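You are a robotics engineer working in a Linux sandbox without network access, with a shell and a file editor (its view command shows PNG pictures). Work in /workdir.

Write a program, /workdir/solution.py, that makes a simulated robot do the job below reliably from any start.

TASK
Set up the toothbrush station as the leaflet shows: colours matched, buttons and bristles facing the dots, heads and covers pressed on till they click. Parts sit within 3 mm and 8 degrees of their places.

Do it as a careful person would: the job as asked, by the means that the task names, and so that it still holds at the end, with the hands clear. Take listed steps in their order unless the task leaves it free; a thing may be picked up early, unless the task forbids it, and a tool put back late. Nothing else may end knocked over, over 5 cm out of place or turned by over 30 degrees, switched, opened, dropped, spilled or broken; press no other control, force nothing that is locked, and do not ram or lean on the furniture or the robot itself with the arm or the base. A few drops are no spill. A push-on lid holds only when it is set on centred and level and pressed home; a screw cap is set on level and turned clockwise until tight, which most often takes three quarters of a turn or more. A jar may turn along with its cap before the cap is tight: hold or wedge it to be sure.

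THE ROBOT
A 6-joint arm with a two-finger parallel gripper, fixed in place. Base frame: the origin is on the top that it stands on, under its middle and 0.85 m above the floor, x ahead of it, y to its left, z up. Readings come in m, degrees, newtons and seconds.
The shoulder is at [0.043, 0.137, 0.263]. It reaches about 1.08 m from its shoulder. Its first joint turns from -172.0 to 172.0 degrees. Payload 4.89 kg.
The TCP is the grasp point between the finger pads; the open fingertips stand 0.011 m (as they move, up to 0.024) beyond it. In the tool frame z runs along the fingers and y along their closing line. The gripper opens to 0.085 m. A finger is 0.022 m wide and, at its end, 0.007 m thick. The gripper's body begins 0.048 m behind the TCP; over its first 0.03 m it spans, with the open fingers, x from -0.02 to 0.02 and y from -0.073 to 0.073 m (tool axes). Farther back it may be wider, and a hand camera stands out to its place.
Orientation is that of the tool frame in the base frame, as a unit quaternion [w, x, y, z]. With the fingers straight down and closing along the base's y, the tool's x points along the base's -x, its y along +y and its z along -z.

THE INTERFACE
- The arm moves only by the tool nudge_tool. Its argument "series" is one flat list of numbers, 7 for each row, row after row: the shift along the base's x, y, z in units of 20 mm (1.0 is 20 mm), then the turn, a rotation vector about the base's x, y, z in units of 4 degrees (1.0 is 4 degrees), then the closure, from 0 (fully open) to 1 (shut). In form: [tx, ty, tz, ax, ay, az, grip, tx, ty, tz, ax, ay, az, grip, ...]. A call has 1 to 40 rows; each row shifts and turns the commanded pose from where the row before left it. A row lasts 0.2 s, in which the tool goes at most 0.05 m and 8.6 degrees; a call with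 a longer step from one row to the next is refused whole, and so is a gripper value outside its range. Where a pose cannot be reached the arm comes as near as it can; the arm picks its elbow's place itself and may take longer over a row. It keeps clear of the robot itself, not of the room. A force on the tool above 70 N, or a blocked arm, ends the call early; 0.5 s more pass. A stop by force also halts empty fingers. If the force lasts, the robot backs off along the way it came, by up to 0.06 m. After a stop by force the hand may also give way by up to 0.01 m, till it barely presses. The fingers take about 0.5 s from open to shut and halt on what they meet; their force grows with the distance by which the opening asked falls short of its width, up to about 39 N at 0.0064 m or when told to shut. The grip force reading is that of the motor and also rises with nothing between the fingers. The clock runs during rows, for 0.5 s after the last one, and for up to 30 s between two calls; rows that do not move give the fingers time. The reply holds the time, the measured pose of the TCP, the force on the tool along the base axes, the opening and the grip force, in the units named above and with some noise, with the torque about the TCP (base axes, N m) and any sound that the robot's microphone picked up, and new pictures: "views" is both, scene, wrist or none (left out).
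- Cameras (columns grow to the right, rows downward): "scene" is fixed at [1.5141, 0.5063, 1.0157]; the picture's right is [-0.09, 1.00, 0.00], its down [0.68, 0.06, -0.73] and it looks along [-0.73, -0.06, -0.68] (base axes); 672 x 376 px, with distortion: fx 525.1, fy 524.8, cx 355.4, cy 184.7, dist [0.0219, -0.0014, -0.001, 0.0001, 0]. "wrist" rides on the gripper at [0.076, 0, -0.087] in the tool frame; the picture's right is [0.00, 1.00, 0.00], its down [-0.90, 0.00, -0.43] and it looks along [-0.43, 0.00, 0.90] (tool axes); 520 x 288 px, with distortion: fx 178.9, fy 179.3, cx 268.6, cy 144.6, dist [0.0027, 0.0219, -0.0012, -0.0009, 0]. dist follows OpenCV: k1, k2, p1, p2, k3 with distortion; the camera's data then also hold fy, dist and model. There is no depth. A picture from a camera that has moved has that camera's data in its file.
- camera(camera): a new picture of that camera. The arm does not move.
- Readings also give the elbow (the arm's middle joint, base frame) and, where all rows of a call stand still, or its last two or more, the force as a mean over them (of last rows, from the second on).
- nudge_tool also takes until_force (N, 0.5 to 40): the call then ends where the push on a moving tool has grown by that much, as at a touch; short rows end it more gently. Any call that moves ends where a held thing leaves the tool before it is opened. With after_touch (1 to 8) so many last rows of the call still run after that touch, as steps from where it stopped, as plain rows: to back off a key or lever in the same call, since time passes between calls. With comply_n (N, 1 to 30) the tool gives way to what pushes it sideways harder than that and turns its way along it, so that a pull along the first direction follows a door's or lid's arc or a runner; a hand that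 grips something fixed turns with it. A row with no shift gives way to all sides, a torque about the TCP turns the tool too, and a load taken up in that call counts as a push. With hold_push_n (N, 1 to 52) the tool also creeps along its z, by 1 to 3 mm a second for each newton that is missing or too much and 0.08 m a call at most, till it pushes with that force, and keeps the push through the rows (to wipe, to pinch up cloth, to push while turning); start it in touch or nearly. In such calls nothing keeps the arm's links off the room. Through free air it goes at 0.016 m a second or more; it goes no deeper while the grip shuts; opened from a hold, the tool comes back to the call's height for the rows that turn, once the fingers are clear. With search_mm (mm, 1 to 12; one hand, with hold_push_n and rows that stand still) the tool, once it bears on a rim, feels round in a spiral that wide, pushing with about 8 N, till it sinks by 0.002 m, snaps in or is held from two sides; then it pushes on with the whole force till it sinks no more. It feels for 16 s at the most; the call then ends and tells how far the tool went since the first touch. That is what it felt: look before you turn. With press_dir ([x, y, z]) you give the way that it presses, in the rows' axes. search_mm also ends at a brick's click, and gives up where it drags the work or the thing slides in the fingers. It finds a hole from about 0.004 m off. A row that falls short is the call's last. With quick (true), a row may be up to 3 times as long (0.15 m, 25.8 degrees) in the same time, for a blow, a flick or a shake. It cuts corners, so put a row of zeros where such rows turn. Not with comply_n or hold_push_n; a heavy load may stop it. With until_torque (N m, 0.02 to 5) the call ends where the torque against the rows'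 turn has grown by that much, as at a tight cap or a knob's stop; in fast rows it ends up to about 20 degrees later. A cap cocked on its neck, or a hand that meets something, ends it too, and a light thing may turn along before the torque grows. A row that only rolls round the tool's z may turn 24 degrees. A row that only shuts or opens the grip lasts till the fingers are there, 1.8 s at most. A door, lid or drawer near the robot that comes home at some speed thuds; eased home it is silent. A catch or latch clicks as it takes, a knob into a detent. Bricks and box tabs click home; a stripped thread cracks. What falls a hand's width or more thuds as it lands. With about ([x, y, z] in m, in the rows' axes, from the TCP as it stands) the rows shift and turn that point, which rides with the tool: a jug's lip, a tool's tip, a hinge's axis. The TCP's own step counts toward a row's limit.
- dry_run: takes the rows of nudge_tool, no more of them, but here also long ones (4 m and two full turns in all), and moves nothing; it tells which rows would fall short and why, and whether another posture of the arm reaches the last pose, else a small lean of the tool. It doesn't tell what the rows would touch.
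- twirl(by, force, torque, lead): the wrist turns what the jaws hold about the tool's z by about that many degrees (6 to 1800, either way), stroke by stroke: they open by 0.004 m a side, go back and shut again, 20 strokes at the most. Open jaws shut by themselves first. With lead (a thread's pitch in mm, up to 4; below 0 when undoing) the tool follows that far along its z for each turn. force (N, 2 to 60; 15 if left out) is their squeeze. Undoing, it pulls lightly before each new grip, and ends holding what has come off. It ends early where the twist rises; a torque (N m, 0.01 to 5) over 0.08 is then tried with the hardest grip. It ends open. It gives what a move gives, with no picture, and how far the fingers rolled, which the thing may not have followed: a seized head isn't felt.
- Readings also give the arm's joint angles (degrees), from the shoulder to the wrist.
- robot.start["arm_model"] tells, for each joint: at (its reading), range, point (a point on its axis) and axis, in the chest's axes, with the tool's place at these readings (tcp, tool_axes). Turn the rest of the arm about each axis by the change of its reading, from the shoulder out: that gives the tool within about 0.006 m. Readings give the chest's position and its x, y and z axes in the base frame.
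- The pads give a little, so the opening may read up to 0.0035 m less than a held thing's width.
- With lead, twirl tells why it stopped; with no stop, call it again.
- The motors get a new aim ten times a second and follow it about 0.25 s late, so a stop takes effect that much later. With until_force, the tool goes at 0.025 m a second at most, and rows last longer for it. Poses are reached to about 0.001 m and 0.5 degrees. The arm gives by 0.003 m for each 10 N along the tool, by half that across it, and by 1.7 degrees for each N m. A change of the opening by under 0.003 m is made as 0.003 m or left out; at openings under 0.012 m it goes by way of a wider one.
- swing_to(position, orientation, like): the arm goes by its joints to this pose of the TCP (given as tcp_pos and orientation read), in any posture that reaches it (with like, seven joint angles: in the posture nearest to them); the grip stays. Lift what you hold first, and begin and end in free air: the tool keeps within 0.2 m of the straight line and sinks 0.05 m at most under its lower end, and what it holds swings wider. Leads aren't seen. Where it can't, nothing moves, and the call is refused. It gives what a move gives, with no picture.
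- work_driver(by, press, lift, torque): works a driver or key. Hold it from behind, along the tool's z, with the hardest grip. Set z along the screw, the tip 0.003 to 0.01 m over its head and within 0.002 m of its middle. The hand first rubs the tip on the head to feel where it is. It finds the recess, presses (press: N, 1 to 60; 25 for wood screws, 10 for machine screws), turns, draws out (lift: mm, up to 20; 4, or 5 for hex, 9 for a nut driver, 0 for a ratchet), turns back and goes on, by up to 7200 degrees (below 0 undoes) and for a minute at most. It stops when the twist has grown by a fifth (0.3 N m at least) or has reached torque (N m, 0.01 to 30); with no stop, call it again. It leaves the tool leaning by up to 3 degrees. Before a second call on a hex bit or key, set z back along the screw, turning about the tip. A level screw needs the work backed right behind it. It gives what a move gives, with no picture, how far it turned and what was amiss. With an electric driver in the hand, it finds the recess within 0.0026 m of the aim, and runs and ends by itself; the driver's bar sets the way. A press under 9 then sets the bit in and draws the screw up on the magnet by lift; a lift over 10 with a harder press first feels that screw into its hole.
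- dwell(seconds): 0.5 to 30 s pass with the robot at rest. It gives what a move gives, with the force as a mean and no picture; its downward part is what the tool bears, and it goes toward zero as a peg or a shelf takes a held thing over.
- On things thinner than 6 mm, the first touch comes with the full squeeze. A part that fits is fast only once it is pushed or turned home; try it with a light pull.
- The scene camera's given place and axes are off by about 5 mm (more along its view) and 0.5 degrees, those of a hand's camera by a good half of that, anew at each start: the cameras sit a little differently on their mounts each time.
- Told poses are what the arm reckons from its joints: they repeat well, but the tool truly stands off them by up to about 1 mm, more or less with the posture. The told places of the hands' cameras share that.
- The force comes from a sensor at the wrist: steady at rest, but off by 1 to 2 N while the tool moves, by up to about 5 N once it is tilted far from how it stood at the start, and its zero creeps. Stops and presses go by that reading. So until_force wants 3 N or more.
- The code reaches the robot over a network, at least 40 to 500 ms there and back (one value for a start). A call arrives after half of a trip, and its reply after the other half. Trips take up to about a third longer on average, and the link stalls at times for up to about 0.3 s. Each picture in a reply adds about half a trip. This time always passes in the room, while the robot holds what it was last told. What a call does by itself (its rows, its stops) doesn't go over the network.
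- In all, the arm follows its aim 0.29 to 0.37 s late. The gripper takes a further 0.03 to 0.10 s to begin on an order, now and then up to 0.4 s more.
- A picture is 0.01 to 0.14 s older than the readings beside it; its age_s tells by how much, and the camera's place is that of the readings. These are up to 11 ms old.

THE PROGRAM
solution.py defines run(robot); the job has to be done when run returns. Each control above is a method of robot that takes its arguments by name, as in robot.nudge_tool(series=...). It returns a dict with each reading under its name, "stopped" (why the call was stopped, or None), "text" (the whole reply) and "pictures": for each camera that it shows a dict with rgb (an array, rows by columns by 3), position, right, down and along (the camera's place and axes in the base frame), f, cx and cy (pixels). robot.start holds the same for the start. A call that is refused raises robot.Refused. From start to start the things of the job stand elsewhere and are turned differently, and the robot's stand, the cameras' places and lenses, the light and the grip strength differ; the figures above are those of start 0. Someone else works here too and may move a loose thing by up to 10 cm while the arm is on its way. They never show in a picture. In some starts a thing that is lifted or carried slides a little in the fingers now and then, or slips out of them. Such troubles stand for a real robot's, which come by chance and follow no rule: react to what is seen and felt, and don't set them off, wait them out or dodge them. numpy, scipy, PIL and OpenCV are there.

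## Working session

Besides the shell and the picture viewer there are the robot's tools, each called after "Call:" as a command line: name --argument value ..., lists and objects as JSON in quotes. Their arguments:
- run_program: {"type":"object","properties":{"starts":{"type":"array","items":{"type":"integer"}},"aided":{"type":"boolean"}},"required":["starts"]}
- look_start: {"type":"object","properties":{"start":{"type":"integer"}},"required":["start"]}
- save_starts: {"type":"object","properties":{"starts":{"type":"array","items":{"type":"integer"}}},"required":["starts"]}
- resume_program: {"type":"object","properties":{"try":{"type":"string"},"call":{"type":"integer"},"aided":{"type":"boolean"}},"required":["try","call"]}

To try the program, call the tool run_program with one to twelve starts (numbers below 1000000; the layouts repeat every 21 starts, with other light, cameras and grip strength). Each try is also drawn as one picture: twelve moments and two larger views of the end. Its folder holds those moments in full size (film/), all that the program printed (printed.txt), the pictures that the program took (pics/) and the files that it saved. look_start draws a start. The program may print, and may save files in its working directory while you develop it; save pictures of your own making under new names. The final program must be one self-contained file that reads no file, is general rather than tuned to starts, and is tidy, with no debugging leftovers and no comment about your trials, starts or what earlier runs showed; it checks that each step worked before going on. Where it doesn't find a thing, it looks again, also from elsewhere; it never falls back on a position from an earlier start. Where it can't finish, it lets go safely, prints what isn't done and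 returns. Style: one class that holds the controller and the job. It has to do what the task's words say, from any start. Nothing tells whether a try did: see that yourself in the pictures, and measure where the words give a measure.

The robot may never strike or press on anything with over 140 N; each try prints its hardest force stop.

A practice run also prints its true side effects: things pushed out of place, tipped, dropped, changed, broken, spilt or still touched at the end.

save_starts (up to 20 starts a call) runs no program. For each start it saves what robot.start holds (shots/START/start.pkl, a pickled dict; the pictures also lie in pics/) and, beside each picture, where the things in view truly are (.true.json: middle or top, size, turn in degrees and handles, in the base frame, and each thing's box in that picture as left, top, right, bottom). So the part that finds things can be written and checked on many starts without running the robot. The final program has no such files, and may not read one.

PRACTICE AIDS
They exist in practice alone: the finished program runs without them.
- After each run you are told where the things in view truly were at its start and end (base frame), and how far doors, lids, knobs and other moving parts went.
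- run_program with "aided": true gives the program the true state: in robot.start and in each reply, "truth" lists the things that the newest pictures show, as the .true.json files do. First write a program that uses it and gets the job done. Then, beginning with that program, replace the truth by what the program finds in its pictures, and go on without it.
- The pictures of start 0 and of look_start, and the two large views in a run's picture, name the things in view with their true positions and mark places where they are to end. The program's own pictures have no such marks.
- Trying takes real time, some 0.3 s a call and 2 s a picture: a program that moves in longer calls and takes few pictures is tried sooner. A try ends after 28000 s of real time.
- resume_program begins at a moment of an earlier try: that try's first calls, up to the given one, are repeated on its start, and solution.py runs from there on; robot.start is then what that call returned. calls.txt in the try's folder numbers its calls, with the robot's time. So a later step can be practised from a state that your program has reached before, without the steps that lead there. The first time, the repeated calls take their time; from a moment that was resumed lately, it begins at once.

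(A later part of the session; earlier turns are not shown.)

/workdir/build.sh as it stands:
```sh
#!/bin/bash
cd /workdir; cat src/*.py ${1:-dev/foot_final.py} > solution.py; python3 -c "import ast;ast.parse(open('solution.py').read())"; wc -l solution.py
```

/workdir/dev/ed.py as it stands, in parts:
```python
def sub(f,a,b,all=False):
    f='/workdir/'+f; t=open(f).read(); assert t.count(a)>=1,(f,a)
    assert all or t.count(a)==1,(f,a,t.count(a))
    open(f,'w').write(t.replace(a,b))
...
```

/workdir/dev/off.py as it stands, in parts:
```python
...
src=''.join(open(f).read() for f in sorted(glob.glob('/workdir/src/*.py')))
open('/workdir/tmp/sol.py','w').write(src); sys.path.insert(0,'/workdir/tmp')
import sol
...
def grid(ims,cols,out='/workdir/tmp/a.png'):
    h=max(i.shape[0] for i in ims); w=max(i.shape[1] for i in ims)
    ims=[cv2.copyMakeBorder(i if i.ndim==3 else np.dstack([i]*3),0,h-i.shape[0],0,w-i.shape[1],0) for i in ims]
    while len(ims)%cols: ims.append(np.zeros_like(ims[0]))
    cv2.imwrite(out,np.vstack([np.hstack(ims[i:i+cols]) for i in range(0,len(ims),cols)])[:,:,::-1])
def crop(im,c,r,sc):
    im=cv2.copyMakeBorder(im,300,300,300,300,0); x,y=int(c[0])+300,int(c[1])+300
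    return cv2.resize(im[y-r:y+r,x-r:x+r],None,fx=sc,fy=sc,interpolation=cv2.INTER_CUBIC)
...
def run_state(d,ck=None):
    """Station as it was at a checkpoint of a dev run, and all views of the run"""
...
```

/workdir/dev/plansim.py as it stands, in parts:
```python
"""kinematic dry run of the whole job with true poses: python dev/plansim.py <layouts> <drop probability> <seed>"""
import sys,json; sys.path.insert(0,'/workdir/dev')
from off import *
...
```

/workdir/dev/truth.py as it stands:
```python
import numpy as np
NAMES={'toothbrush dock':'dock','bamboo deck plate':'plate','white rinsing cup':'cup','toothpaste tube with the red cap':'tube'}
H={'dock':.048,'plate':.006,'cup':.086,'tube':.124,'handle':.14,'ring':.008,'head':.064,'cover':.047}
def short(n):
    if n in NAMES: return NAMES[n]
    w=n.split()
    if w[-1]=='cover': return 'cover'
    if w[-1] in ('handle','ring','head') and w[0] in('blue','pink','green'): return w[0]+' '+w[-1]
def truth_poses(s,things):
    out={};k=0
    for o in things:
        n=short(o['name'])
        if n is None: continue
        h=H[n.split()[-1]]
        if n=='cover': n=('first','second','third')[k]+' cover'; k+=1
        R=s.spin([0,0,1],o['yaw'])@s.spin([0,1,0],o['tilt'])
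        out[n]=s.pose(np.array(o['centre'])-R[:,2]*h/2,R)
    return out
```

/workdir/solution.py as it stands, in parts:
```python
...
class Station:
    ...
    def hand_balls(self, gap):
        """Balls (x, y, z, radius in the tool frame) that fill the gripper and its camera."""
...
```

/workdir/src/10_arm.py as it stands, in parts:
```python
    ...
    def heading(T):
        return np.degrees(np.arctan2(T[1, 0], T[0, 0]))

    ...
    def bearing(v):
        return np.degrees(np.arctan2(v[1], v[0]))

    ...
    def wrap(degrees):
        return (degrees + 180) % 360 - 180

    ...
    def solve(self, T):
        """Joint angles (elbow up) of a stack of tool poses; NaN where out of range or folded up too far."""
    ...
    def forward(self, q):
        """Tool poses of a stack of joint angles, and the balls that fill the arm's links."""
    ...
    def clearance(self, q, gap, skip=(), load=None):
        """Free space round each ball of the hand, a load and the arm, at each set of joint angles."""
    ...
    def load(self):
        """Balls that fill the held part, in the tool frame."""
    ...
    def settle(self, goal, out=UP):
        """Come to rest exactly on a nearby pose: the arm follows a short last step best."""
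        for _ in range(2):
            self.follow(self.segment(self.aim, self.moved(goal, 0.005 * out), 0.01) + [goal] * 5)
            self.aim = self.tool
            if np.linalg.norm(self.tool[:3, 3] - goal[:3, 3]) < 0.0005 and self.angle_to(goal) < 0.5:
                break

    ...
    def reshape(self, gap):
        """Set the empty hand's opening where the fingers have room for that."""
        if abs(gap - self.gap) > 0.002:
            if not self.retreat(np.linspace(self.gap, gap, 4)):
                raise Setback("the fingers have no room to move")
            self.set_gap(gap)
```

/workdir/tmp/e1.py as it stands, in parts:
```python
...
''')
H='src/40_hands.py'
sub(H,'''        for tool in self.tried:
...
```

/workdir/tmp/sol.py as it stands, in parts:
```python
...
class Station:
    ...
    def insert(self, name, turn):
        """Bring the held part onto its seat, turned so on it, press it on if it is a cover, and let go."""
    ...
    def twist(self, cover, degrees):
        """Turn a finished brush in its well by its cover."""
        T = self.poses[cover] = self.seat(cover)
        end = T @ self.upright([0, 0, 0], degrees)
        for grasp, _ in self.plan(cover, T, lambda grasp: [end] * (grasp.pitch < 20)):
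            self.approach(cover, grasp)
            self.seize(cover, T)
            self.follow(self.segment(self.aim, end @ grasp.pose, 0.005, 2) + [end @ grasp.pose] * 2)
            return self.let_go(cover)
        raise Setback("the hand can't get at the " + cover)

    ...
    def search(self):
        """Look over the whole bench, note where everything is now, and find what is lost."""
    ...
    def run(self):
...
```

```bash
cd /workdir; python - <<'E'
import sys; sys.path.insert(0,'/workdir/dev')
from ed import *
sub('src/40_hands.py','[end] * (grasp.pitch < 20)','[end] if grasp.pitch < 20 else []')
sub('dev/off.py',"open('/workdir/tmp/sol.py','w').write(src); sys.path.insert(0,'/workdir/tmp')","open(f'/workdir/tmp/sol.{os.getpid()}','w').write(src); os.replace(f'/workdir/tmp/sol.{os.getpid()}','/workdir/tmp/sol.py'); sys.path.insert(0,'/workdir/tmp')")
E
cat > dev/ps.sh <<'E'
#!/bin/bash
cd /workdir; (OMP_NUM_THREADS=1 python dev/plansim.py "range(0,21,2)" $1 $2 > tmp/ps0.txt 2>&1 & OMP_NUM_THREADS=1 python dev/plansim.py "range(1,21,2)" $1 $2 > tmp/ps1.txt 2>&1; wait); cat tmp/ps0.txt tmp/ps1.txt | sed 's/ [a-zL]*:[0-9]*\/[-0-9]*//g' | cut -c1-200
E
chmod +x dev/ps.sh; dev/ps.sh 0 1
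```

```text
0 OK 17s ov4 !views2 tube
2 OK 29s ov4
4 OK 26s ov4 !views2 tube
6 OK 32s ov4
8 OK 23s ov4 detour4/0s detour4/0s detour3/0s detour5/2s
10 OK 31s ov4 detour4/0s
12 OK 30s ov4 detour4/0s detour4/0s
14 OK 29s ov4 detour4/0s detour4/1s detour5/0s detour6/0s detour4/0s
16 OK 17s ov4 !views2 tube
18 OK 23s ov4
20 OK 16s ov4 detour3/0s
1 OK 16s ov4 detour3/0s detour6/0s
3 OK 52s ov4 detour4/0s
5 OK 30s ov4 !views2 tube detour3/0s detour4/0s detour4/0s detour4/0s
7 OK 23s ov4 detour3/0s detour3/0s
9 OK 16s ov4 !views2 tube detour3/0s
11 OK 47s ov4 !views2 tube detour4/0s
13 OK 34s ov4
15 OK 24s ov4
17 OK 33s ov4 detour5/0s
19 OK 15s ov4 detour3/0s
```

```bash
cd /workdir; grep -ho "[^ ]* [^ ]* detour[0-9/s]* [^ ]*" tmp/ps0.txt tmp/ps1.txt | tr '\n' '|'; cat > tmp/t53.py <<'E'
import sys,traceback; sys.path.insert(0,'/workdir/dev')
from plansim import *
class S2(Sim):
    def detour(s,here,there,clear):
        r=sol.Station.detour(s,here,there,clear)
        print(s.n,[f.name for f in traceback.extract_stack()][-6:-3],s.held,s.done[-1:],'here',here.round(),'there',there.round(),(s.tool[:3,3]*1000).round(),(s.forward(there[None])[0][0,:3,3]*1000).round(),'room',(s.clearance(np.array([here,there]),s.gap,load=s.load()).min(1)*1000).round(),file=sys.stderr); return r
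for n in (8,14,5): S2(n,0,1).run()
E
python tmp/t53.py 2>&1 | cut -c1-260
```

```text
phe:0/10 ghe:0/10 detour4/0s fco:0/10|detour4/0s sco:0/10 detour3/0s detour5/2s|bhe:15/10 phe:0/10 detour4/0s ghe:0/10|fco:0/10 sco:0/10 detour4/0s tco:15/10|ccu:45/10 ttu:45/10 detour4/0s fcoL:90/5|phe:0/10 ghe:0/10 detour5/0s fco:0/10|ghe:0/10 fco:0/10 detour3/0s sco:0/10|sco:0/10 tco:0/10 detour3/0s detour6/0s|tcoL:45/5 bha:0/10 detour4/0s pha:0/10|gha:0/10 bri:0/10 detour3/0s pri:0/10|gri:0/10 bhe:0/10 detour4/0s phe:0/10| ghe:0/10 detour4/0s fco:0/10|ghe:0/10 fco:0/10 detour3/0s detour3/0s|phe:0/10 ghe:0/10 detour3/0s fco:0/10|ghe:0/10 fco:0/10 detour3/0s sco:0/10|8 ['locate', 'inspect', 'look'] None ['green head'] here [-40.  38. 139. 208.  36. -53.] there [ -7.  51.  76. 141.  88.  -7.] [608. -25. 137.] [875.  40.  93.] room [21. 30.]
8 ['locate', 'inspect', 'look'] None ['first cover'] here [-46.  36. 137. 194.  33. -64.] there [-10.  55.  66. 136.  87. -10.] [609. -87. 137.] [914.  -6.  93.] room [21. 41.]
8 ['recheck', 'inspect', 'look'] None ['second cover'] here [-34.  20. 124. 165.  68. -45.] there [-17.  45. 136. 240. 101.   7.] [ 638. -122.  166.] [610. -76. 137.] room [27. 15.]
8 ['locate', 'inspect', 'look'] None ['second cover'] here [-17.  45. 136. 240. 101.   7.] there [ -7.  59.  67. 156.  87.  -6.] [610. -76. 137.] [958.  41.  92.] room [15. 16.]
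14 ['locate', 'inspect', 'look'] None ['tube'] here [  2.  70.  32. 113.  80. -43.] there [ -1.  80.  16. 100.  75. 105.] [981. 201. 108.] [986. 181.  66.] room [22. 15.]
14 ['restage', 'set_down', 'hover'] first cover ['tube'] here [  2.  77.  22. 109.  79.  46.] there [-12.  56.  68. 137.  83.  64.] [998. 206.  86.] [907. -15.  77.] room [17. 24.]
14 ['locate', 'inspect', 'look'] None ['green head'] here [-30.  43. 136. 230.  53. -26.] there [-10.  55.  66. 136.  87. -10.] [643.  -8. 137.] [914.  -6.  93.] room [22. 26.]
14 ['locate', 'inspect', 'look'] None ['first cover'] here [-39.  42. 137. 225.  46. -34.] there [ -6.  56.  65. 135.  88.  -6.] [629. -68. 137.] [919.  53.  93.] room [22. 31.]
14 ['true_up', 'inspect', 'look'] None ['third cover'] here [-39.  56.  64.  72.  48.  31.] there [ -1.  28. 113. 163. 110.  40.] [ 733. -170.  110.] [688.  37. 166.] room [33. 36.]
5 ['locate', 'inspect', 'look'] None ['blue ring'] here [ -95.   36.  113.  140.   30. -100.] there [ -98.   11.  142.  142.   81. -144.] [ 356. -558.  137.] [ 188. -325.   73.] room [15. 23.]
5 ['locate', 'inspect', 'look'] None ['blue head'] here [ -95.   36.  113.  140.   30. -100.] there [ -97.   10.  143.  141.   62. -115.] [ 356. -558.  137.] [ 265. -333.  100.] room [15. 25.]
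5 ['locate', 'inspect', 'look'] None ['green head'] here [ -87.   39.   85.   89.   58. -142.] there [ -53.   54.   63.  117.   90. -158.] [ 353. -547.  154.] [ 644. -555.   90.] room [27. 27.]
5 ['locate', 'inspect', 'look'] None ['third cover'] here [-46.  54.  60.  88. 128. -51.] there [ -97.   38.  117.  143.   31. -104.] [ 544. -515.  137.] [ 337. -538.   98.] room [18. 19.]
The toothbrush station is set up.
The toothbrush station is set up.
The toothbrush station is set up.
```

```bash
cd /workdir; ./build.sh dev/foot_dev.py; ls runs/019_start19/ck_344.pkl && echo /workdir/runs/019_start19/ck_344.pkl > tmp/resume.txt; sed -n 343,346p runs/019_start19/calls.txt | cut -c1-120; sed -n 343,345p runs/019_start19/calls.log | cut -c1-100
```

```text
1807 solution.py
runs/019_start19/ck_344.pkl
343 791.1 s nudge_tool
344 791.5 s camera
345 793.1 s nudge_tool
346 796.8 s nudge_tool
343 791.1 12  [0.6383, -0.1049, 0.1872] F [0.5, 0.2, -1.7] [0.27, 0.13, -1.56] g 0.0853 0.0  
344 cam
345 793.1 2  [0.6383, -0.1049, 0.1872] F [0.4, 0.2, -1.8] [0.28, 0.01, -1.8] g 0.0853 0.0  
```

Call:
resume_program --try "019_start19" --call 344 --aided true

```text
start 19: the program ran to its end; ended at 2820 s after 676 calls; force stops 0; side effects: none; picture: runs/020_start19/film.png
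truly, at the start (base frame, m): toothbrush dock middle [0.664, -0.05, 0.024], turned -63.0 degrees; bamboo deck plate middle [0.956, -0.077, 0.021], turned 1.0 degrees; blue toothbrush handle middle [0.402, 0.017, 0.076], turned -2.0 degrees; blue name ring middle [0.468, -0.105, 0.01], turned -2.0 degrees; pink toothbrush handle middle [0.472, 0.014, 0.076], turned -2.0 degrees; pink name ring middle [0.328, -0.101, 0.01], turned -2.0 degrees; green toothbrush handle middle [0.332, 0.019, 0.076], turned -2.0 degrees; green name ring middle [0.398, -0.103, 0.01], turned -2.0 degrees; white rinsing cup middle [1.101, 0.011, 0.049], turned 1.0 degrees; toothpaste tube with the red cap middle [1.087, -0.062, 0.068], turned 98.0 degrees; blue brush head middle [0.33, -0.041, 0.038], turned -2.0 degrees; clear head cover middle [0.881, 0.031, 0.03], turned 1.0 degrees; pink brush head middle [0.4, -0.044, 0.038], turned -2.0 degrees; clear head cover middle [0.931, 0.032, 0.03], turned 1.0 degrees; green brush head middle [0.47, -0.046, 0.038], turned -2.0 degrees; clear head cover middle [0.981, 0.033, 0.03], turned 1.0 degrees
truly, at the end (base frame, m): toothbrush dock middle [0.664, -0.05, 0.024], turned -63.0 degrees; bamboo deck plate middle [0.665, -0.049, 0.037], turned -63.0 degrees; blue toothbrush handle middle [0.606, -0.01, 0.084], turned -65.0 degrees; blue name ring middle [0.606, -0.01, 0.13], turned 22.0 degrees; pink toothbrush handle middle [0.633, -0.066, 0.084], turned -65.0 degrees; pink name ring middle [0.632, -0.065, 0.13], turned 26.0 degrees; green toothbrush handle middle [0.662, -0.122, 0.084], turned -57.0 degrees; green name ring middle [0.662, -0.122, 0.13], turned 12.0 degrees; white rinsing cup middle [0.671, -0.002, 0.057], turned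 46.0 degrees; toothpaste tube with the red cap middle [0.71, -0.078, 0.076], turned -63.0 degrees; blue brush head middle [0.606, -0.01, 0.166], turned -63.0 degrees; clear head cover middle [0.881, 0.031, 0.03], turned 1.0 degrees; pink brush head middle [0.633, -0.066, 0.166], turned -62.0 degrees; clear head cover middle [0.931, 0.032, 0.03], turned 1.0 degrees; green brush head middle [0.649, -0.08, 0.047], turned 73.0 degrees; clear head cover middle [0.981, 0.033, 0.03], turned 1.0 degrees
Setback: the hand met something on its way to the pink head
Setback: the hand can't get at the pink head
Setback: the hand met something on its way to the pink head
Setback: the hand met something on its way to the pink head
Setback: the hand met something on its way to the pink head
Setback: the hand met something on its way to the pink head
Setback: the arm was stopped on its way: stopped in row 11: the held thing left the tool; the commanded pose is now the measured one
Setback: no clear way for the green head
Setback: the hand met something on its way to the green head
Setback: the green head is not in the hand
Setback: the hand can't get at the green head
Setback: the hand can't get at the green head
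Setback: the hand can't get at the green head
Setback: the hand can't get at the green head
Setback: the hand can't get at the green head
Stopped: too many tries at the green head
Not done: green head, first cover, second cover, third cover
ppla 1.4/0 | ccup 0.7 | ttub 1.1/0 | bhan 1.0/-2 | phan 0.4/-2 | ghan 1.2/6 | brin 1.0 | prin 1.4 | grin 1.2 | bhea 1.0/0 | phea 0.4/1 | ghea 126.4/136 t91!! | fcov 317.7!! | scov 306.3!! | tcov 307.2!!
notes ['moved tube', 'moved tube', 'moved tube', 'moved blue head', 'moved pink head', 'moved green head', 'moved green head', 'the hand met something on its way to the pink head', 'search ', 'search pink head', 'search pink head', "the hand can't get at the pink head", 'search ', 'search pink head', 'the hand met something on its way to the pink head', 'search ', 'the hand met something on its way to the pink head', 'search ', 'the hand met something on its way to the pink head', 'search ', 'the hand met something on its way to the pink head', 'search ', 'the arm was stopped on its way: stopped in row 11: the held thing left the tool; the comma', 'search pink head', 'search green head', 'no clear way for the green head', 'search ', 'the hand met something on its way to the green head', 'search ', 'the green head is not in the hand', 'search ', 'search green head', "the hand can't get at the green head", 'search ', "the hand can't get at the green head", 'search ', "the hand can't get at the green head", 'search ', "the hand can't get at the green head", 'search ', "the hand can't get at the green head"] cpu 326
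```

```bash
cd /workdir; rm -f tmp/resume.txt; cut -c1-170 runs/020_start19/dev.log | grep -v "  gap\|examine .* handle" | head -90
```

```text
[1000 792s] == ck install blue head
[1010 814s] locate blue head 3 share 0.76 n330 margin 0.32 err[ 0.5  1.6 -0.1] y-1 t0/0
[1010 814s] take blue head 9.5 0.015 (0.014, 15, True)
[1013 822s] examine blue head 4 share 0.77 n416 err[ 0.6  1.7 -0.2] y-1 t1/0
[1019 834s] load blue head kept err[ 1.5  1.  -0.2] y2 t1/2 | fit err[ 1.5  1.4 -0.2] y-1 t1/2 share 0.48 n119
[1021 839s] load blue head kept err[ 0.5  0.  -0.1] y2 t0/3 | fit err[ 0.9  0.4 -0.1] y-1 t2/3 share 0.45 n119
[1023 844s] touch blue head 13.6
[1028 852s] off seat blue head 10.0mm 0.0deg
[1034 866s] locate blue head 3 share 0.74 n383 margin 0.20 err[-0.2  1.5  0.6] y-1 t9/9
[1034 866s] take blue head 9.5 0.015 (0.014, 0, False)
[1037 877s] examine blue head 4 share 0.75 n520 err[-0.1  1.6  0.6] y-3 t8/9
[1044 892s] load blue head kept err[-0.1  0.4  0.3] y-2 t9/9 | fit err[0.3 1.1 0.1] y-3 t9/9 share 0.71 n118
[1046 895s] load blue head kept err[-0.6  0.1  0.4] y-2 t0/1 | fit err[-0.2  1.   0.2] y-3 t1/1 share 0.57 n119
[1049 902s] touch blue head 14.4
[1053 909s] off seat blue head 10.0mm 0.0deg
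[1059 920s] locate blue head 3 share 0.72 n349 margin 0.11 err[0.7 1.  0.6] y2 t2/1
[1059 920s] off seat blue head 14.8mm 3.0deg
[1065 937s] push 40 ['heard: snap'] z220.6 [0.6, 0.01, 26.57] 
[1066 940s] == ck install pink head
[1077 964s] locate pink head 3 share 0.82 n340 margin 0.28 err[ 0.   0.7 -0.1] y-2 t0/0
[1077 964s] take pink head 9.5 0.015 (0.014, 0, False)
[1080 973s] !!! MOVED green head [474. -47.  38.] -> [469. -48.  38.] -4.0 0
[1080 973s] examine pink head 4 share 0.62 n484 err[ 4.7  1.9 -0.4] y35 t0/3
[1083 979s] SETBACK the hand met something on its way to the pink head ['heard: snap']
[1086 986s] search set()
[1105 1034s] locate pink head 3 share 0.83 n350 margin 0.32 err[ 0.1  1.3 -0. ] y1 t0/0
[1105 1034s] take pink head 9.5 0.015 (0.014, 0, False)
[1108 1043s] examine pink head 4 share 0.83 n472 err[0.1 1.3 0.3] y1 t1/0
[1115 1057s] load pink head kept err[0.9 1.  0.1] y3 t0/2 | fit err[0.9 1.4 0.2] y2 t1/2 share 0.70 n115
[1117 1062s] load pink head kept err[ 0.5  0.3 -0.3] y3 t0/1 | fit err[ 1.   0.9 -0.2] y3 t1/1 share 0.60 n117
[1120 1070s] touch pink head 13.1
[1124 1076s] off seat pink head 10.0mm 0.0deg
[1130 1090s] locate pink head 3 share 0.23 n348 margin 0.01 err[143.1   6.6 157.5] y125 t4/84
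[1130 1090s] search {'pink head'}
[1139 1113s] detect pink head None
[1139 1113s] detect pink head (np.float64(0.62), 133, 'err[ 43.3 331.4  16. ] y-65 t0/84')
[1143 1132s] locate pink head 2 share 0.07 n270 margin 0.00 err[ 43.7 333.   16. ] y115 t0/84
[1143 1132s] search {'pink head'}
[1152 1153s] detect pink head None
[1152 1153s] detect pink head (np.float64(0.5), 144, 'err[174.3  37.6  32.4] y106 t84/84')
[1156 1171s] locate pink head 2 share 0.45 n131 margin 0.11 err[165.1  31.2  30.2] y74 t83/84
[1156 1171s] SETBACK the hand can't get at the pink head []
[1158 1189s] search set()
[1167 1214s] examine pink head 4 share 0.40 n182 err[171.1  32.6  34.8] y81 t79/84
[1175 1242s] locate pink head 2 share 0.45 n143 margin 0.00 err[162.5  29.9  31.2] y41 t97/84
[1175 1242s] search {'pink head'}
[1184 1269s] detect pink head None
[1184 1269s] detect pink head (np.float64(0.65), 316, 'err[ 0.3  1.  -1.5] y1 t87/84')
[1188 1288s] locate pink head 2 share 0.54 n232 margin 0.00 err[-0.1  0.6 -5.7] y0 t90/84
[1192 1302s] locate pink head 4 share 0.77 n446 margin 0.15 err[0.5 1.1 0. ] y-0 t84/84
[1192 1302s] gone? green head False share 0.31 n465
[1192 1302s] take pink head 5.0 0.03 (0.007, 55, False)
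[1195 1323s] examine pink head 5 share 0.79 n480 err[0.6 1.  0. ] y-0 t84/84
[1198 1331s] SETBACK the hand met something on its way to the pink head []
[1202 1338s] search set()
[1219 1383s] locate pink head 2 share 0.84 n209 margin 0.13 err[0.6 1.5 0.7] y0 t84/84
[1219 1383s] take pink head 9.5 0.03 (0.014, 55, False)
[1223 1404s] examine pink head 3 share 0.86 n254 err[0.6 1.5 0.8] y1 t84/84
[1226 1412s] SETBACK the hand met something on its way to the pink head []
[1230 1419s] search set()
[1247 1464s] locate pink head 2 share 0.83 n209 margin 0.14 err[-0.3  0.9  0.6] y0 t84/84
[1247 1464s] take pink head 9.5 0.03 (0.014, 55, False)
[1251 1484s] examine pink head 3 share 0.86 n251 err[-0.2  0.8  0.7] y1 t84/84
[1253 1490s] SETBACK the hand met something on its way to the pink head []
[1257 1497s] search set()
[1274 1542s] locate pink head 2 share 0.83 n209 margin 0.14 err[-0.1  1.3  1. ] y1 t84/84
[1274 1542s] take pink head 9.5 0.03 (0.014, 55, False)
[1278 1563s] examine pink head 3 share 0.85 n247 err[-0.   1.2  1.1] y1 t84/84
[1280 1569s] SETBACK the hand met something on its way to the pink head []
[1284 1576s] search set()
[1301 1621s] locate pink head 2 share 0.82 n210 margin 0.12 err[-0.1  0.8 -0.1] y0 t84/84
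[1301 1621s] take pink head -3.0 0.015 (0.014, 115, True)
[1306 1653s] examine pink head 3 share 0.80 n305 err[ 0.   0.8 -0. ] y1 t84/84
[1313 1667s] load pink head kept err[-0.1  1.7  0.2] y1 t84/84 | fit err[-0.1  1.4  0.2] y2 t84/84 share 0.62 n93
[1314 1671s] SETBACK the arm was stopped on its way: stopped in row 11: the held thing left the tool; the commanded pose is now the measured one ['heard: thud']
[1317 1677s] search {'pink head'}
[1326 1699s] detect pink head (np.float64(0.85), 256, 'err[2.3 1.5 0.8] y96 t89/91')
[1334 1731s] locate pink head 2 share 0.79 n252 margin 0.10 err[ 0.9  0.3 -0.1] y93 t89/91
[1334 1731s] take pink head 1.0 0.03 (0.014, 90, False)
[1337 1754s] examine pink head 3 share 0.84 n375 err[ 0.9  0.4 -0. ] y89 t90/91
[1344 1768s] load pink head kept err[0.9 1.  0.7] y167 t90/91 | fit err[0.7 0.6 0.5] y170 t89/91 share 0.82 n130
[1346 1777s] load pink head kept err[-1.4 -0.   1.1] y49 t89/90 | fit err[-0.4  1.3  0.7] y53 t89/90 share 0.74 n130
[1361 1824s] locate pink head 2 share 0.87 n253 margin 0.15 err[ 0.7  0.9 -0.2] y79 t91/91
[1361 1824s] take pink head 1.0 0.015 (0.014, 65, True)
[1365 1848s] examine pink head 3 share 0.86 n385 err[ 0.6  1.  -0.2] y76 t90/91
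[1372 1862s] load pink head kept err[ 0.2  2.5 -0.5] y70 t90/90 | fit err[ 0.5  2.5 -0.2] y72 t90/90 share 0.65 n136
[1374 1869s] load pink head kept err[-0.   0.6 -1.4] y-2 t0/0 | fit err[ 0.2  0.9 -1. ] y-2 t0/0 share 0.68 n136
[1392 1915s] locate pink head 3 share 0.76 n320 margin 0.25 err[1.1 1.4 0. ] y-1 t0/0
[1392 1915s] take pink head 9.5 0.015 (0.014, 15, True)
[1395 1925s] examine pink head 4 share 0.69 n422 err[1.3 1.8 0.2] y-1 t1/0
```

```bash
cd /workdir
grep -n "^10\(7[2-9]\|8[0-3]\) " runs/020_start19/calls.log | cut -c1-200; cat > tmp/t54.py <<'E'
import sys; sys.path.insert(0,'/workdir/dev')
from off import *
from truth import short
s,V=run_state('runs/020_start19',1066)
vs=[v for v in V if 1070<=v.n<=1080]
for v in vs:
    q=s.solve(v.tool[None]); print(v.n,(v.tool[:3,3]*1000).round(),q.round(),v.gap,[ (s.clearance(q,g).min()*1000).round(1) for g in (.085,.06,.04,.0276)],[(short(o['name']),np.round(np.array(o['centre'])*1000).tolist(),o['yaw'],o['tilt']) for o in v.truth if 'head' in o['name'] and 'cover' not in o['name'] and 'blue' not in o['name']])
grid([v.rgb for v in vs[-4:]],2)
E
python tmp/t54.py
```

```text
72:1072 954.9 14  [0.3981, -0.0383, 0.084] F [2.1, 0.1, -0.4] [1.2, 0.31, -0.28] g 0.0853 0.1  
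73:1073 cam
74:1074 959.9 17  [0.4057, -0.0506, 0.0825] F [1.9, 1.4, 0.1] [1.82, 1.49, -0.06] g 0.0853 0.0  
75:1075 cam
76:1076 963.6 11  [0.3805, 0.0223, 0.0479] F [1.6, -0.1, -0.3] [1.25, 0.22, -0.21] g 0.0853 0.0  
77:1077 cam
78:1078 966.6 2  [0.381, 0.022, 0.0493] F [1.9, 0.1, 4.1] [1.86, 0.12, 2.98] g 0.0275 0.7  
79:1079 972.9 26  [0.4011, -0.0434, 0.0797] F [0.8, -0.4, 3.7] [0.74, 0.01, 3.51] g 0.0303 0.8  
80:1080 cam
81:1081 976.1 8  [0.4015, -0.0433, 0.0562] F [0.6, -0.5, 7.7] [1.1, -0.37, 8.9] g 0.0354 5.9  
82:1082 977.5 7  [0.4021, -0.0427, 0.0724] F [1.2, 0.2, -0.6]  g 0.0347 4.7 stopped in row 3: the held thing left the tool; the commanded pose is  
83:1083 979.4 10 {'until_force': 6} [0.4026, -0.043, 0.0566] F [0.7, 0.2, -0.7]  g 0.0354 5.3 stopped in row 6: the force on the tool changed by as much as was aske 
1071 [591. -74. 194.] [[-27.  11. 123. 146.  80. -41.]] 0.0853 [np.float64(16.3), np.float64(21.2), np.float64(25.4), np.float64(27.7)] [('pink head', [404.0, -44.0, 38.0], -2.0, 0), ('green head', [474.0, -47.0, 38.0], -5.0, 0)]
1073 [398. -38.  84.] [[ -41.    6.  149.  149.   77. -116.]] 0.0853 [np.float64(17.1), np.float64(19.7), np.float64(9.7), np.float64(3.5)] [('pink head', [404.0, -44.0, 38.0], -2.0, 0), ('green head', [474.0, -47.0, 38.0], -5.0, 0)]
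1075 [406. -51.  82.] [[ -35.   17.  129.  117.   85. -171.]] 0.0853 [np.float64(25.2), np.float64(20.9), np.float64(10.9), np.float64(4.7)] [('pink head', [404.0, -44.0, 38.0], -2.0, 0), ('green head', [474.0, -47.0, 38.0], -5.0, 0)]
1077 [380.  22.  48.] [[ -21.   15.  153.  169.   90. -125.]] 0.0853 [np.float64(9.6), np.float64(1.5), np.float64(-1.9), np.float64(-3.2)] [('pink head', [404.0, -44.0, 38.0], -2.0, 0), ('green head', [474.0, -47.0, 38.0], -5.0, 0)]
1080 [401. -43.  80.] [[-30.   9. 149. 158.  90. -11.]] 0.0303 [np.float64(34.5), np.float64(21.9), np.float64(11.9), np.float64(5.7)] [('pink head', [399.0, -45.0, 38.0], -38.0, 3), ('green head', [469.0, -48.0, 38.0], -4.0, 0)]
```

View /workdir/tmp/a.png

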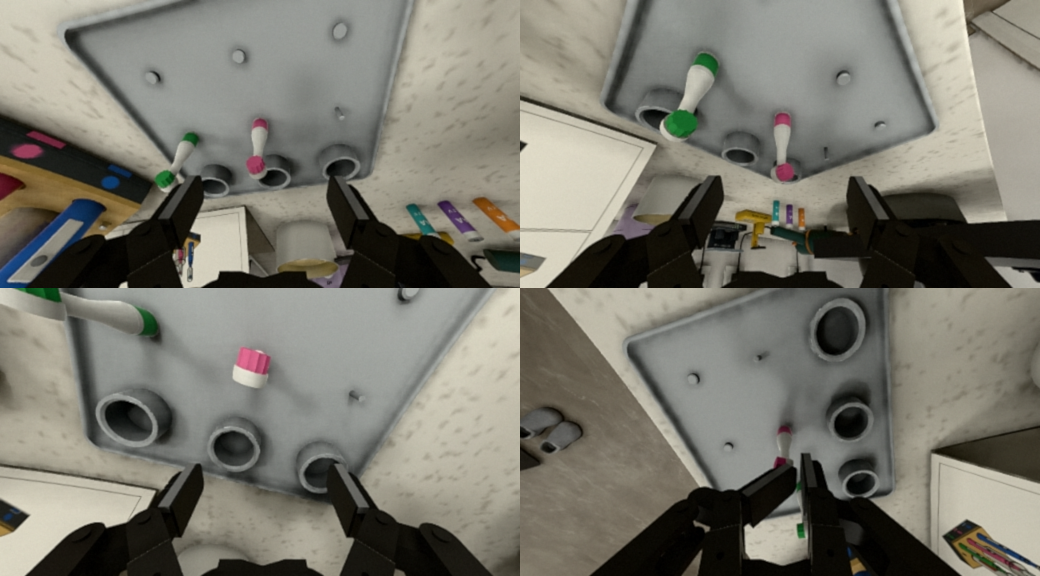

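```bash
cd /workdir; cat > tmp/t55.py <<'E'
import sys; sys.path.insert(0,'/workdir/dev')
from off import *
s,V=run_state('runs/020_start19',1066)
v=[v for v in V if v.n==1077][0]; print(list(s.poses),s.held,s.lost, s.poses.get('rack',np.eye(4))[:3,3])
q=s.solve(v.tool[None]); F=s.forward(q)[0][0]; print(F[:3,3],v.tool[:3,3])
for g in (.085,.0276):
    c=s.clearance(q,g)[0]; k=c.argmin(); B=s.hand_balls(g); print(g,k,len(B),c[k],B[k] if k<len(B) else '')
    for n in list(s.poses)+list(s.fixtures):
        d=s.clearance(q,g,skip=[m for m in list(s.poses)+list(s.fixtures) if m!=n]).min()
        if d<.02: print('  ',n,d)
E
python tmp/t55.py; grep -n "def reshape" -A8 solution.py; grep -n "set_gap\|reshape" solution.py
```

```text
['dock', 'plate', 'blue handle', 'pink handle', 'green handle', 'rack', 'tray', 'cup', 'tube', 'blue ring', 'pink ring', 'green ring', 'blue head', 'pink head', 'green head', 'first cover', 'second cover', 'third cover'] None set() [ 0.3986 -0.0394 -0.    ]
[0.3805 0.0223 0.0479] [0.3805 0.0223 0.0479]
0.085 0 59 0.009578538350178262 [-0.0078  0.046   0.0075  0.0037]
   rack 0.009578538350178262
0.0276 25 59 -0.0032135416534587995 [-0.0078 -0.0173  0.0205  0.0037]
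   rack -0.0032135416534587995
439:    def reshape(self, gap):
440-        """Set the empty hand's opening where the fingers have room for that."""
441-        if abs(gap - self.gap) > 0.002:
442-            if not self.retreat(np.linspace(self.gap, gap, 4)):
443-                raise Setback("the fingers have no room to move")
444-            self.set_gap(gap)
445-
446-    # ------------------------------------------------------------------ pictures
447-
258:        flat = points.reshape(-1, 3)
270:        return best.reshape(points.shape[:-1])
349:    def set_gap(self, gap):
392:        corners = self.forward(np.concatenate(ways))[0][:, :3, 3].reshape(-1, 4, 3)
439:    def reshape(self, gap):
444:            self.set_gap(gap)
488:        light = self.linear(view.rgb).reshape(-1, 3)[view.rgb.max(2).ravel() < 250]
511:        grid = pixels.astype(np.float32).reshape(-1, pixels.shape[-2], 2)
513:        return values.reshape(pixels.shape[:-1] + image.shape[2:])
599:        edges = [np.concatenate([a.reshape(-1, *a.shape[2:]), b.reshape(-1, *b.shape[2:])])
764:            step = (step * leeway).reshape(-1, 6)
1026:                room = self.clearance(q[:, these].reshape(-1, 6), opening, skip).reshape(5, these.sum(), -1)
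1027:                shut = self.clearance(q[:2, these].reshape(-1, 6), width - 0.002, (name, *skip)).reshape(2, these.sum(), -1)
1140:        self.reshape(grasp.opening)
1175:            return self.set_gap(0)
1177:            self.set_gap(gap)
1273:        self.reshape(0)
1316:        self.set_gap(self.grasp.opening)
1561:                    self.reshape(0.085)
1577:        self.reshape(0.085)
1601:        self.reshape(0.085)
1612:        self.reshape(0.085)
1646:            self.set_gap(max(self.gap, self.grasp.opening if self.grasp else 0))
```

```bash
cd /workdir
cat > tmp/t56.py <<'E'
import sys; sys.path.insert(0,'/workdir/dev')
from off import *
ims=[]
for d,ns in (('020_start19',(1019,1021,1115,1117)),('019_start25',None),('019_start17',None)):
    s,V=run_state('runs/'+d)
    vs=[v for v in V if v.held and 'head' in v.held and (ns is None or v.n in ns)][:4]
    for v in vs:
        T=v.tool@v.in_hand; ims.append(crop(v.rgb,(268,208),80,2)); print(d,v.n,v.held,(v.in_hand[:3,2]).round(2),round(s.heading(v.in_hand)))
grid(ims,4)
E
python tmp/t56.py
```

```text
020_start19 1019 blue head [ 0.26 -0.   -0.97] -149
020_start19 1021 blue head [ 0.26 -0.   -0.97] -149
020_start19 1115 pink head [-0.01 -0.   -1.  ] -120
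020_start19 1117 pink head [-0.01 -0.   -1.  ] -120
019_start25 344 blue head [ 0.26 -0.01 -0.97] 149
019_start25 346 blue head [ 0.26 -0.01 -0.97] 149
019_start25 373 pink head [ 0.  0. -1.] 150
019_start25 375 pink head [ 0.  0. -1.] 150
019_start17 396 blue head [ 0.26  0.   -0.97] 149
019_start17 398 blue head [ 0.26  0.   -0.97] 149
019_start17 426 pink head [-0. -0. -1.] 165
019_start17 428 pink head [-0. -0. -1.] 165
```

View /workdir/tmp/a.png

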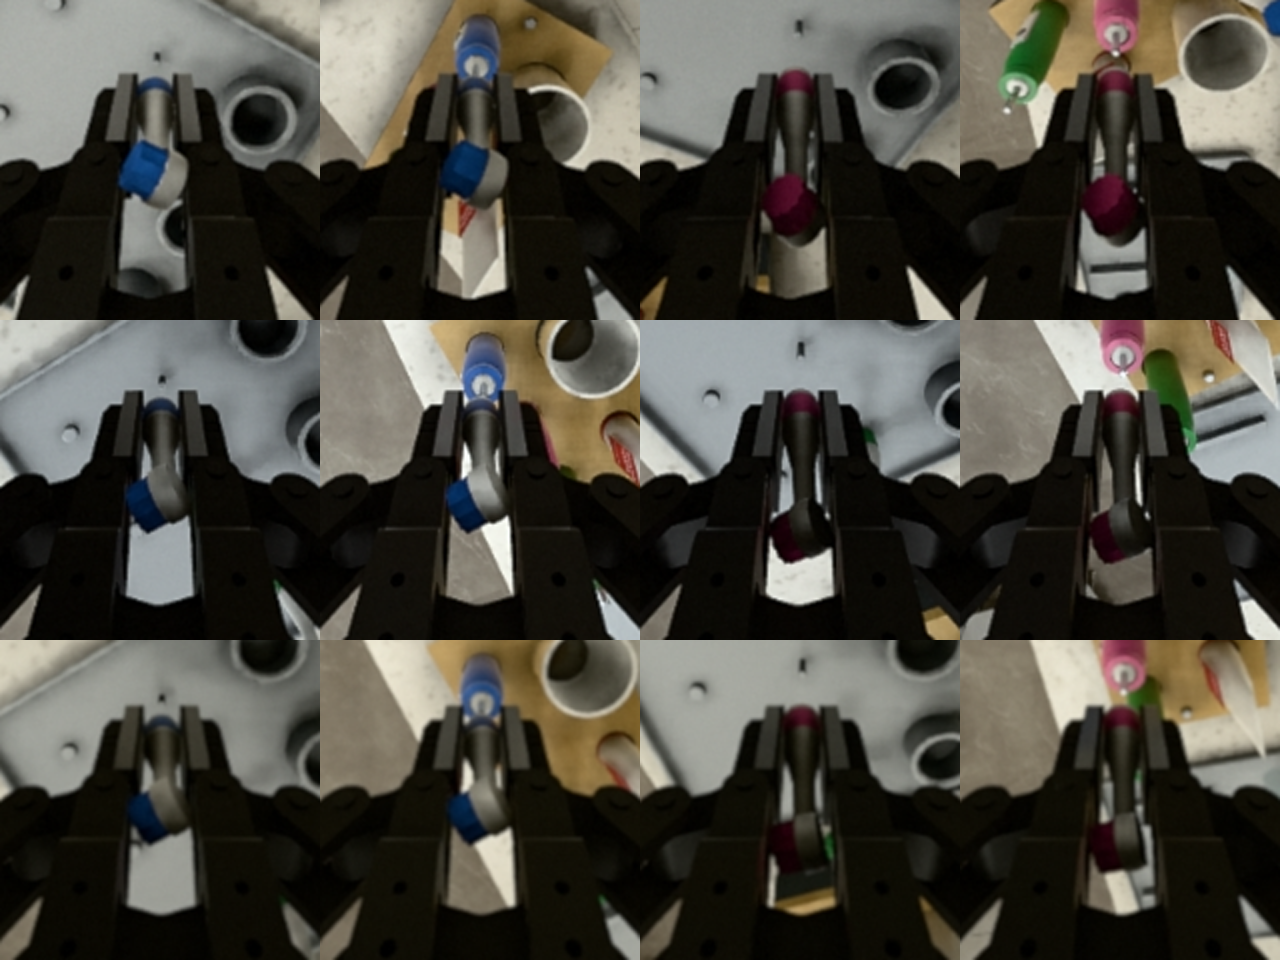

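```bash
cd /workdir; cat > tmp/t57.py <<'E'
import sys,re; sys.path.insert(0,'/workdir/dev')
from off import *
from truth import short
R=[]
for d in sorted(sum((glob.glob(f'runs/{a}_start*') for a in sys.argv[1:]),[])):
    try: s,V=run_state(d)
    except Exception as e: continue
    L=open(d+'/dev.log').read().splitlines()
    def true(name,n,after=False,key='yaw'):
        vs=[v for v in V if (v.n>n if after else v.n<=n)]
        for v in (vs if after else vs[::-1]):
            for o in v.truth or []:
                if short(o['name'])==name: return o[key]
        return np.nan
    for c in ('blue','pink','green'):
        name=c+' head'; ix=[i for i,l in enumerate(L) if f'take {name}' in l]
        if not ix: continue
        seg=[]
        for l in L[ix[-1]:]:
            if '== ck' in l: break
            seg.append(l)
        num=lambda l:int(l[1:].split()[0])
        ex=[l for l in seg if 'examine '+name in l]; ld=[l for l in seg if 'load' in l]; pu=[l for l in seg if 'push' in l]; to=[l.split()[-1] for l in seg if 'touch' in l]
        if len(ld)<2 or not pu or len(pu)>2: continue
        y=lambda l:int(re.search(r' y(-?\d+)',l).group(1))
        v=[v for v in V if v.n==num(ld[0])][0]; b=s.bearing(-v.in_hand[:3,1]); pitch=np.degrees(np.arcsin(v.in_hand[0,2]))
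        R.append((round(b),round(pitch),y(ex[0]),y(ld[0])-y(ex[0]),true(name,num(ld[0]),key='tilt'),s.wrap(true(name,num(pu[-1]),True)-true(name,num(ld[-1]))),len(pu),float(to[-1]),s.wrap(true(name,num(pu[-1]),True)-true('dock',num(ld[-1])))))
R=np.array(R); print('bristles pitch est lift tilt press pushes touch final')
for b in sorted(set(R[:,0])):
    r=R[R[:,0]==b]; print(int(b),'| pitch',r[:,1].astype(int),'lift',r[:,3].astype(int),'tilt',r[:,4].astype(int),'press',[f"{int(p)}{'*'*int(n-1)}" for p,n in r[:,5:7]])
print('rms est lift press final',np.sqrt((R[:,[2,3,5,8]]**2).mean(0)),'max',np.abs(R[:,[2,3,5,8]]).max(0),len(R))
E
python tmp/t57.py 017 019 | tr -d "'"
```

```text
bristles pitch est lift tilt press pushes touch final
-165 | pitch [0] lift [2] tilt [1] press [1]
-150 | pitch [0] lift [-8] tilt [1] press [1]
-135 | pitch [0 0 0] lift [3 0 1] tilt [1 2 1] press [-4*, -3*, 0]
-134 | pitch [15 15 15] lift [0 0 0] tilt [1 2 2] press [-1, -1, -1*]
-120 | pitch [0 0 0 0 0 0 0 0] lift [ 0  0  0 -1 -2 -4  0  0] tilt [2 2 2 2 2 2 1 2] press [0, 3*, 0, 2*, -1, 0, 2*, 5*]
-119 | pitch [15 15 15 15 15] lift [-1  0  1  0  0] tilt [1 2 2 2 2] press [-1, 3*, 0, 0, 0]
-105 | pitch [ 0  0  0 15  0  0 15  0  0  0  0] lift [ 0  3  2  0  1  1  0  1  1 -1  0] tilt [1 1 1 0 2 1 0 2 1 1 2] press [0, -1*, -1*, -1*, -2*, -1*, 0, 0*, -1*, 0, -1]
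-90 | pitch [15  0  0] lift [2 0 0] tilt [0 0 0] press [-1, 0*, -1]
-75 | pitch [0 0] lift [-1 -2] tilt [1 1] press [-1*, 0]
-61 | pitch [15 15] lift [0 0] tilt [1 2] press [-1*, -1*]
-60 | pitch [0 0] lift [0 0] tilt [2 2] press [0, -2*]
-45 | pitch [0] lift [2] tilt [2] press [0]
-30 | pitch [0 0] lift [4 0] tilt [1 1] press [-1*, -1]
45 | pitch [0 0] lift [-2  1] tilt [2 2] press [0*, -5*]
60 | pitch [0 0 0] lift [-1  0 -1] tilt [1 2 2] press [0, 2*, 4*]
75 | pitch [0] lift [1] tilt [1] press [-3*]
120 | pitch [0] lift [0] tilt [2] press [-2*]
135 | pitch [0] lift [-1] tilt [2] press [4*]
150 | pitch [0] lift [0] tilt [0] press [-2*]
165 | pitch [-15] lift [0] tilt [0] press [1*]
rms est lift press final [2.4608 1.7051 1.8409 3.4934] max [8. 8. 5. 9.] 54
```

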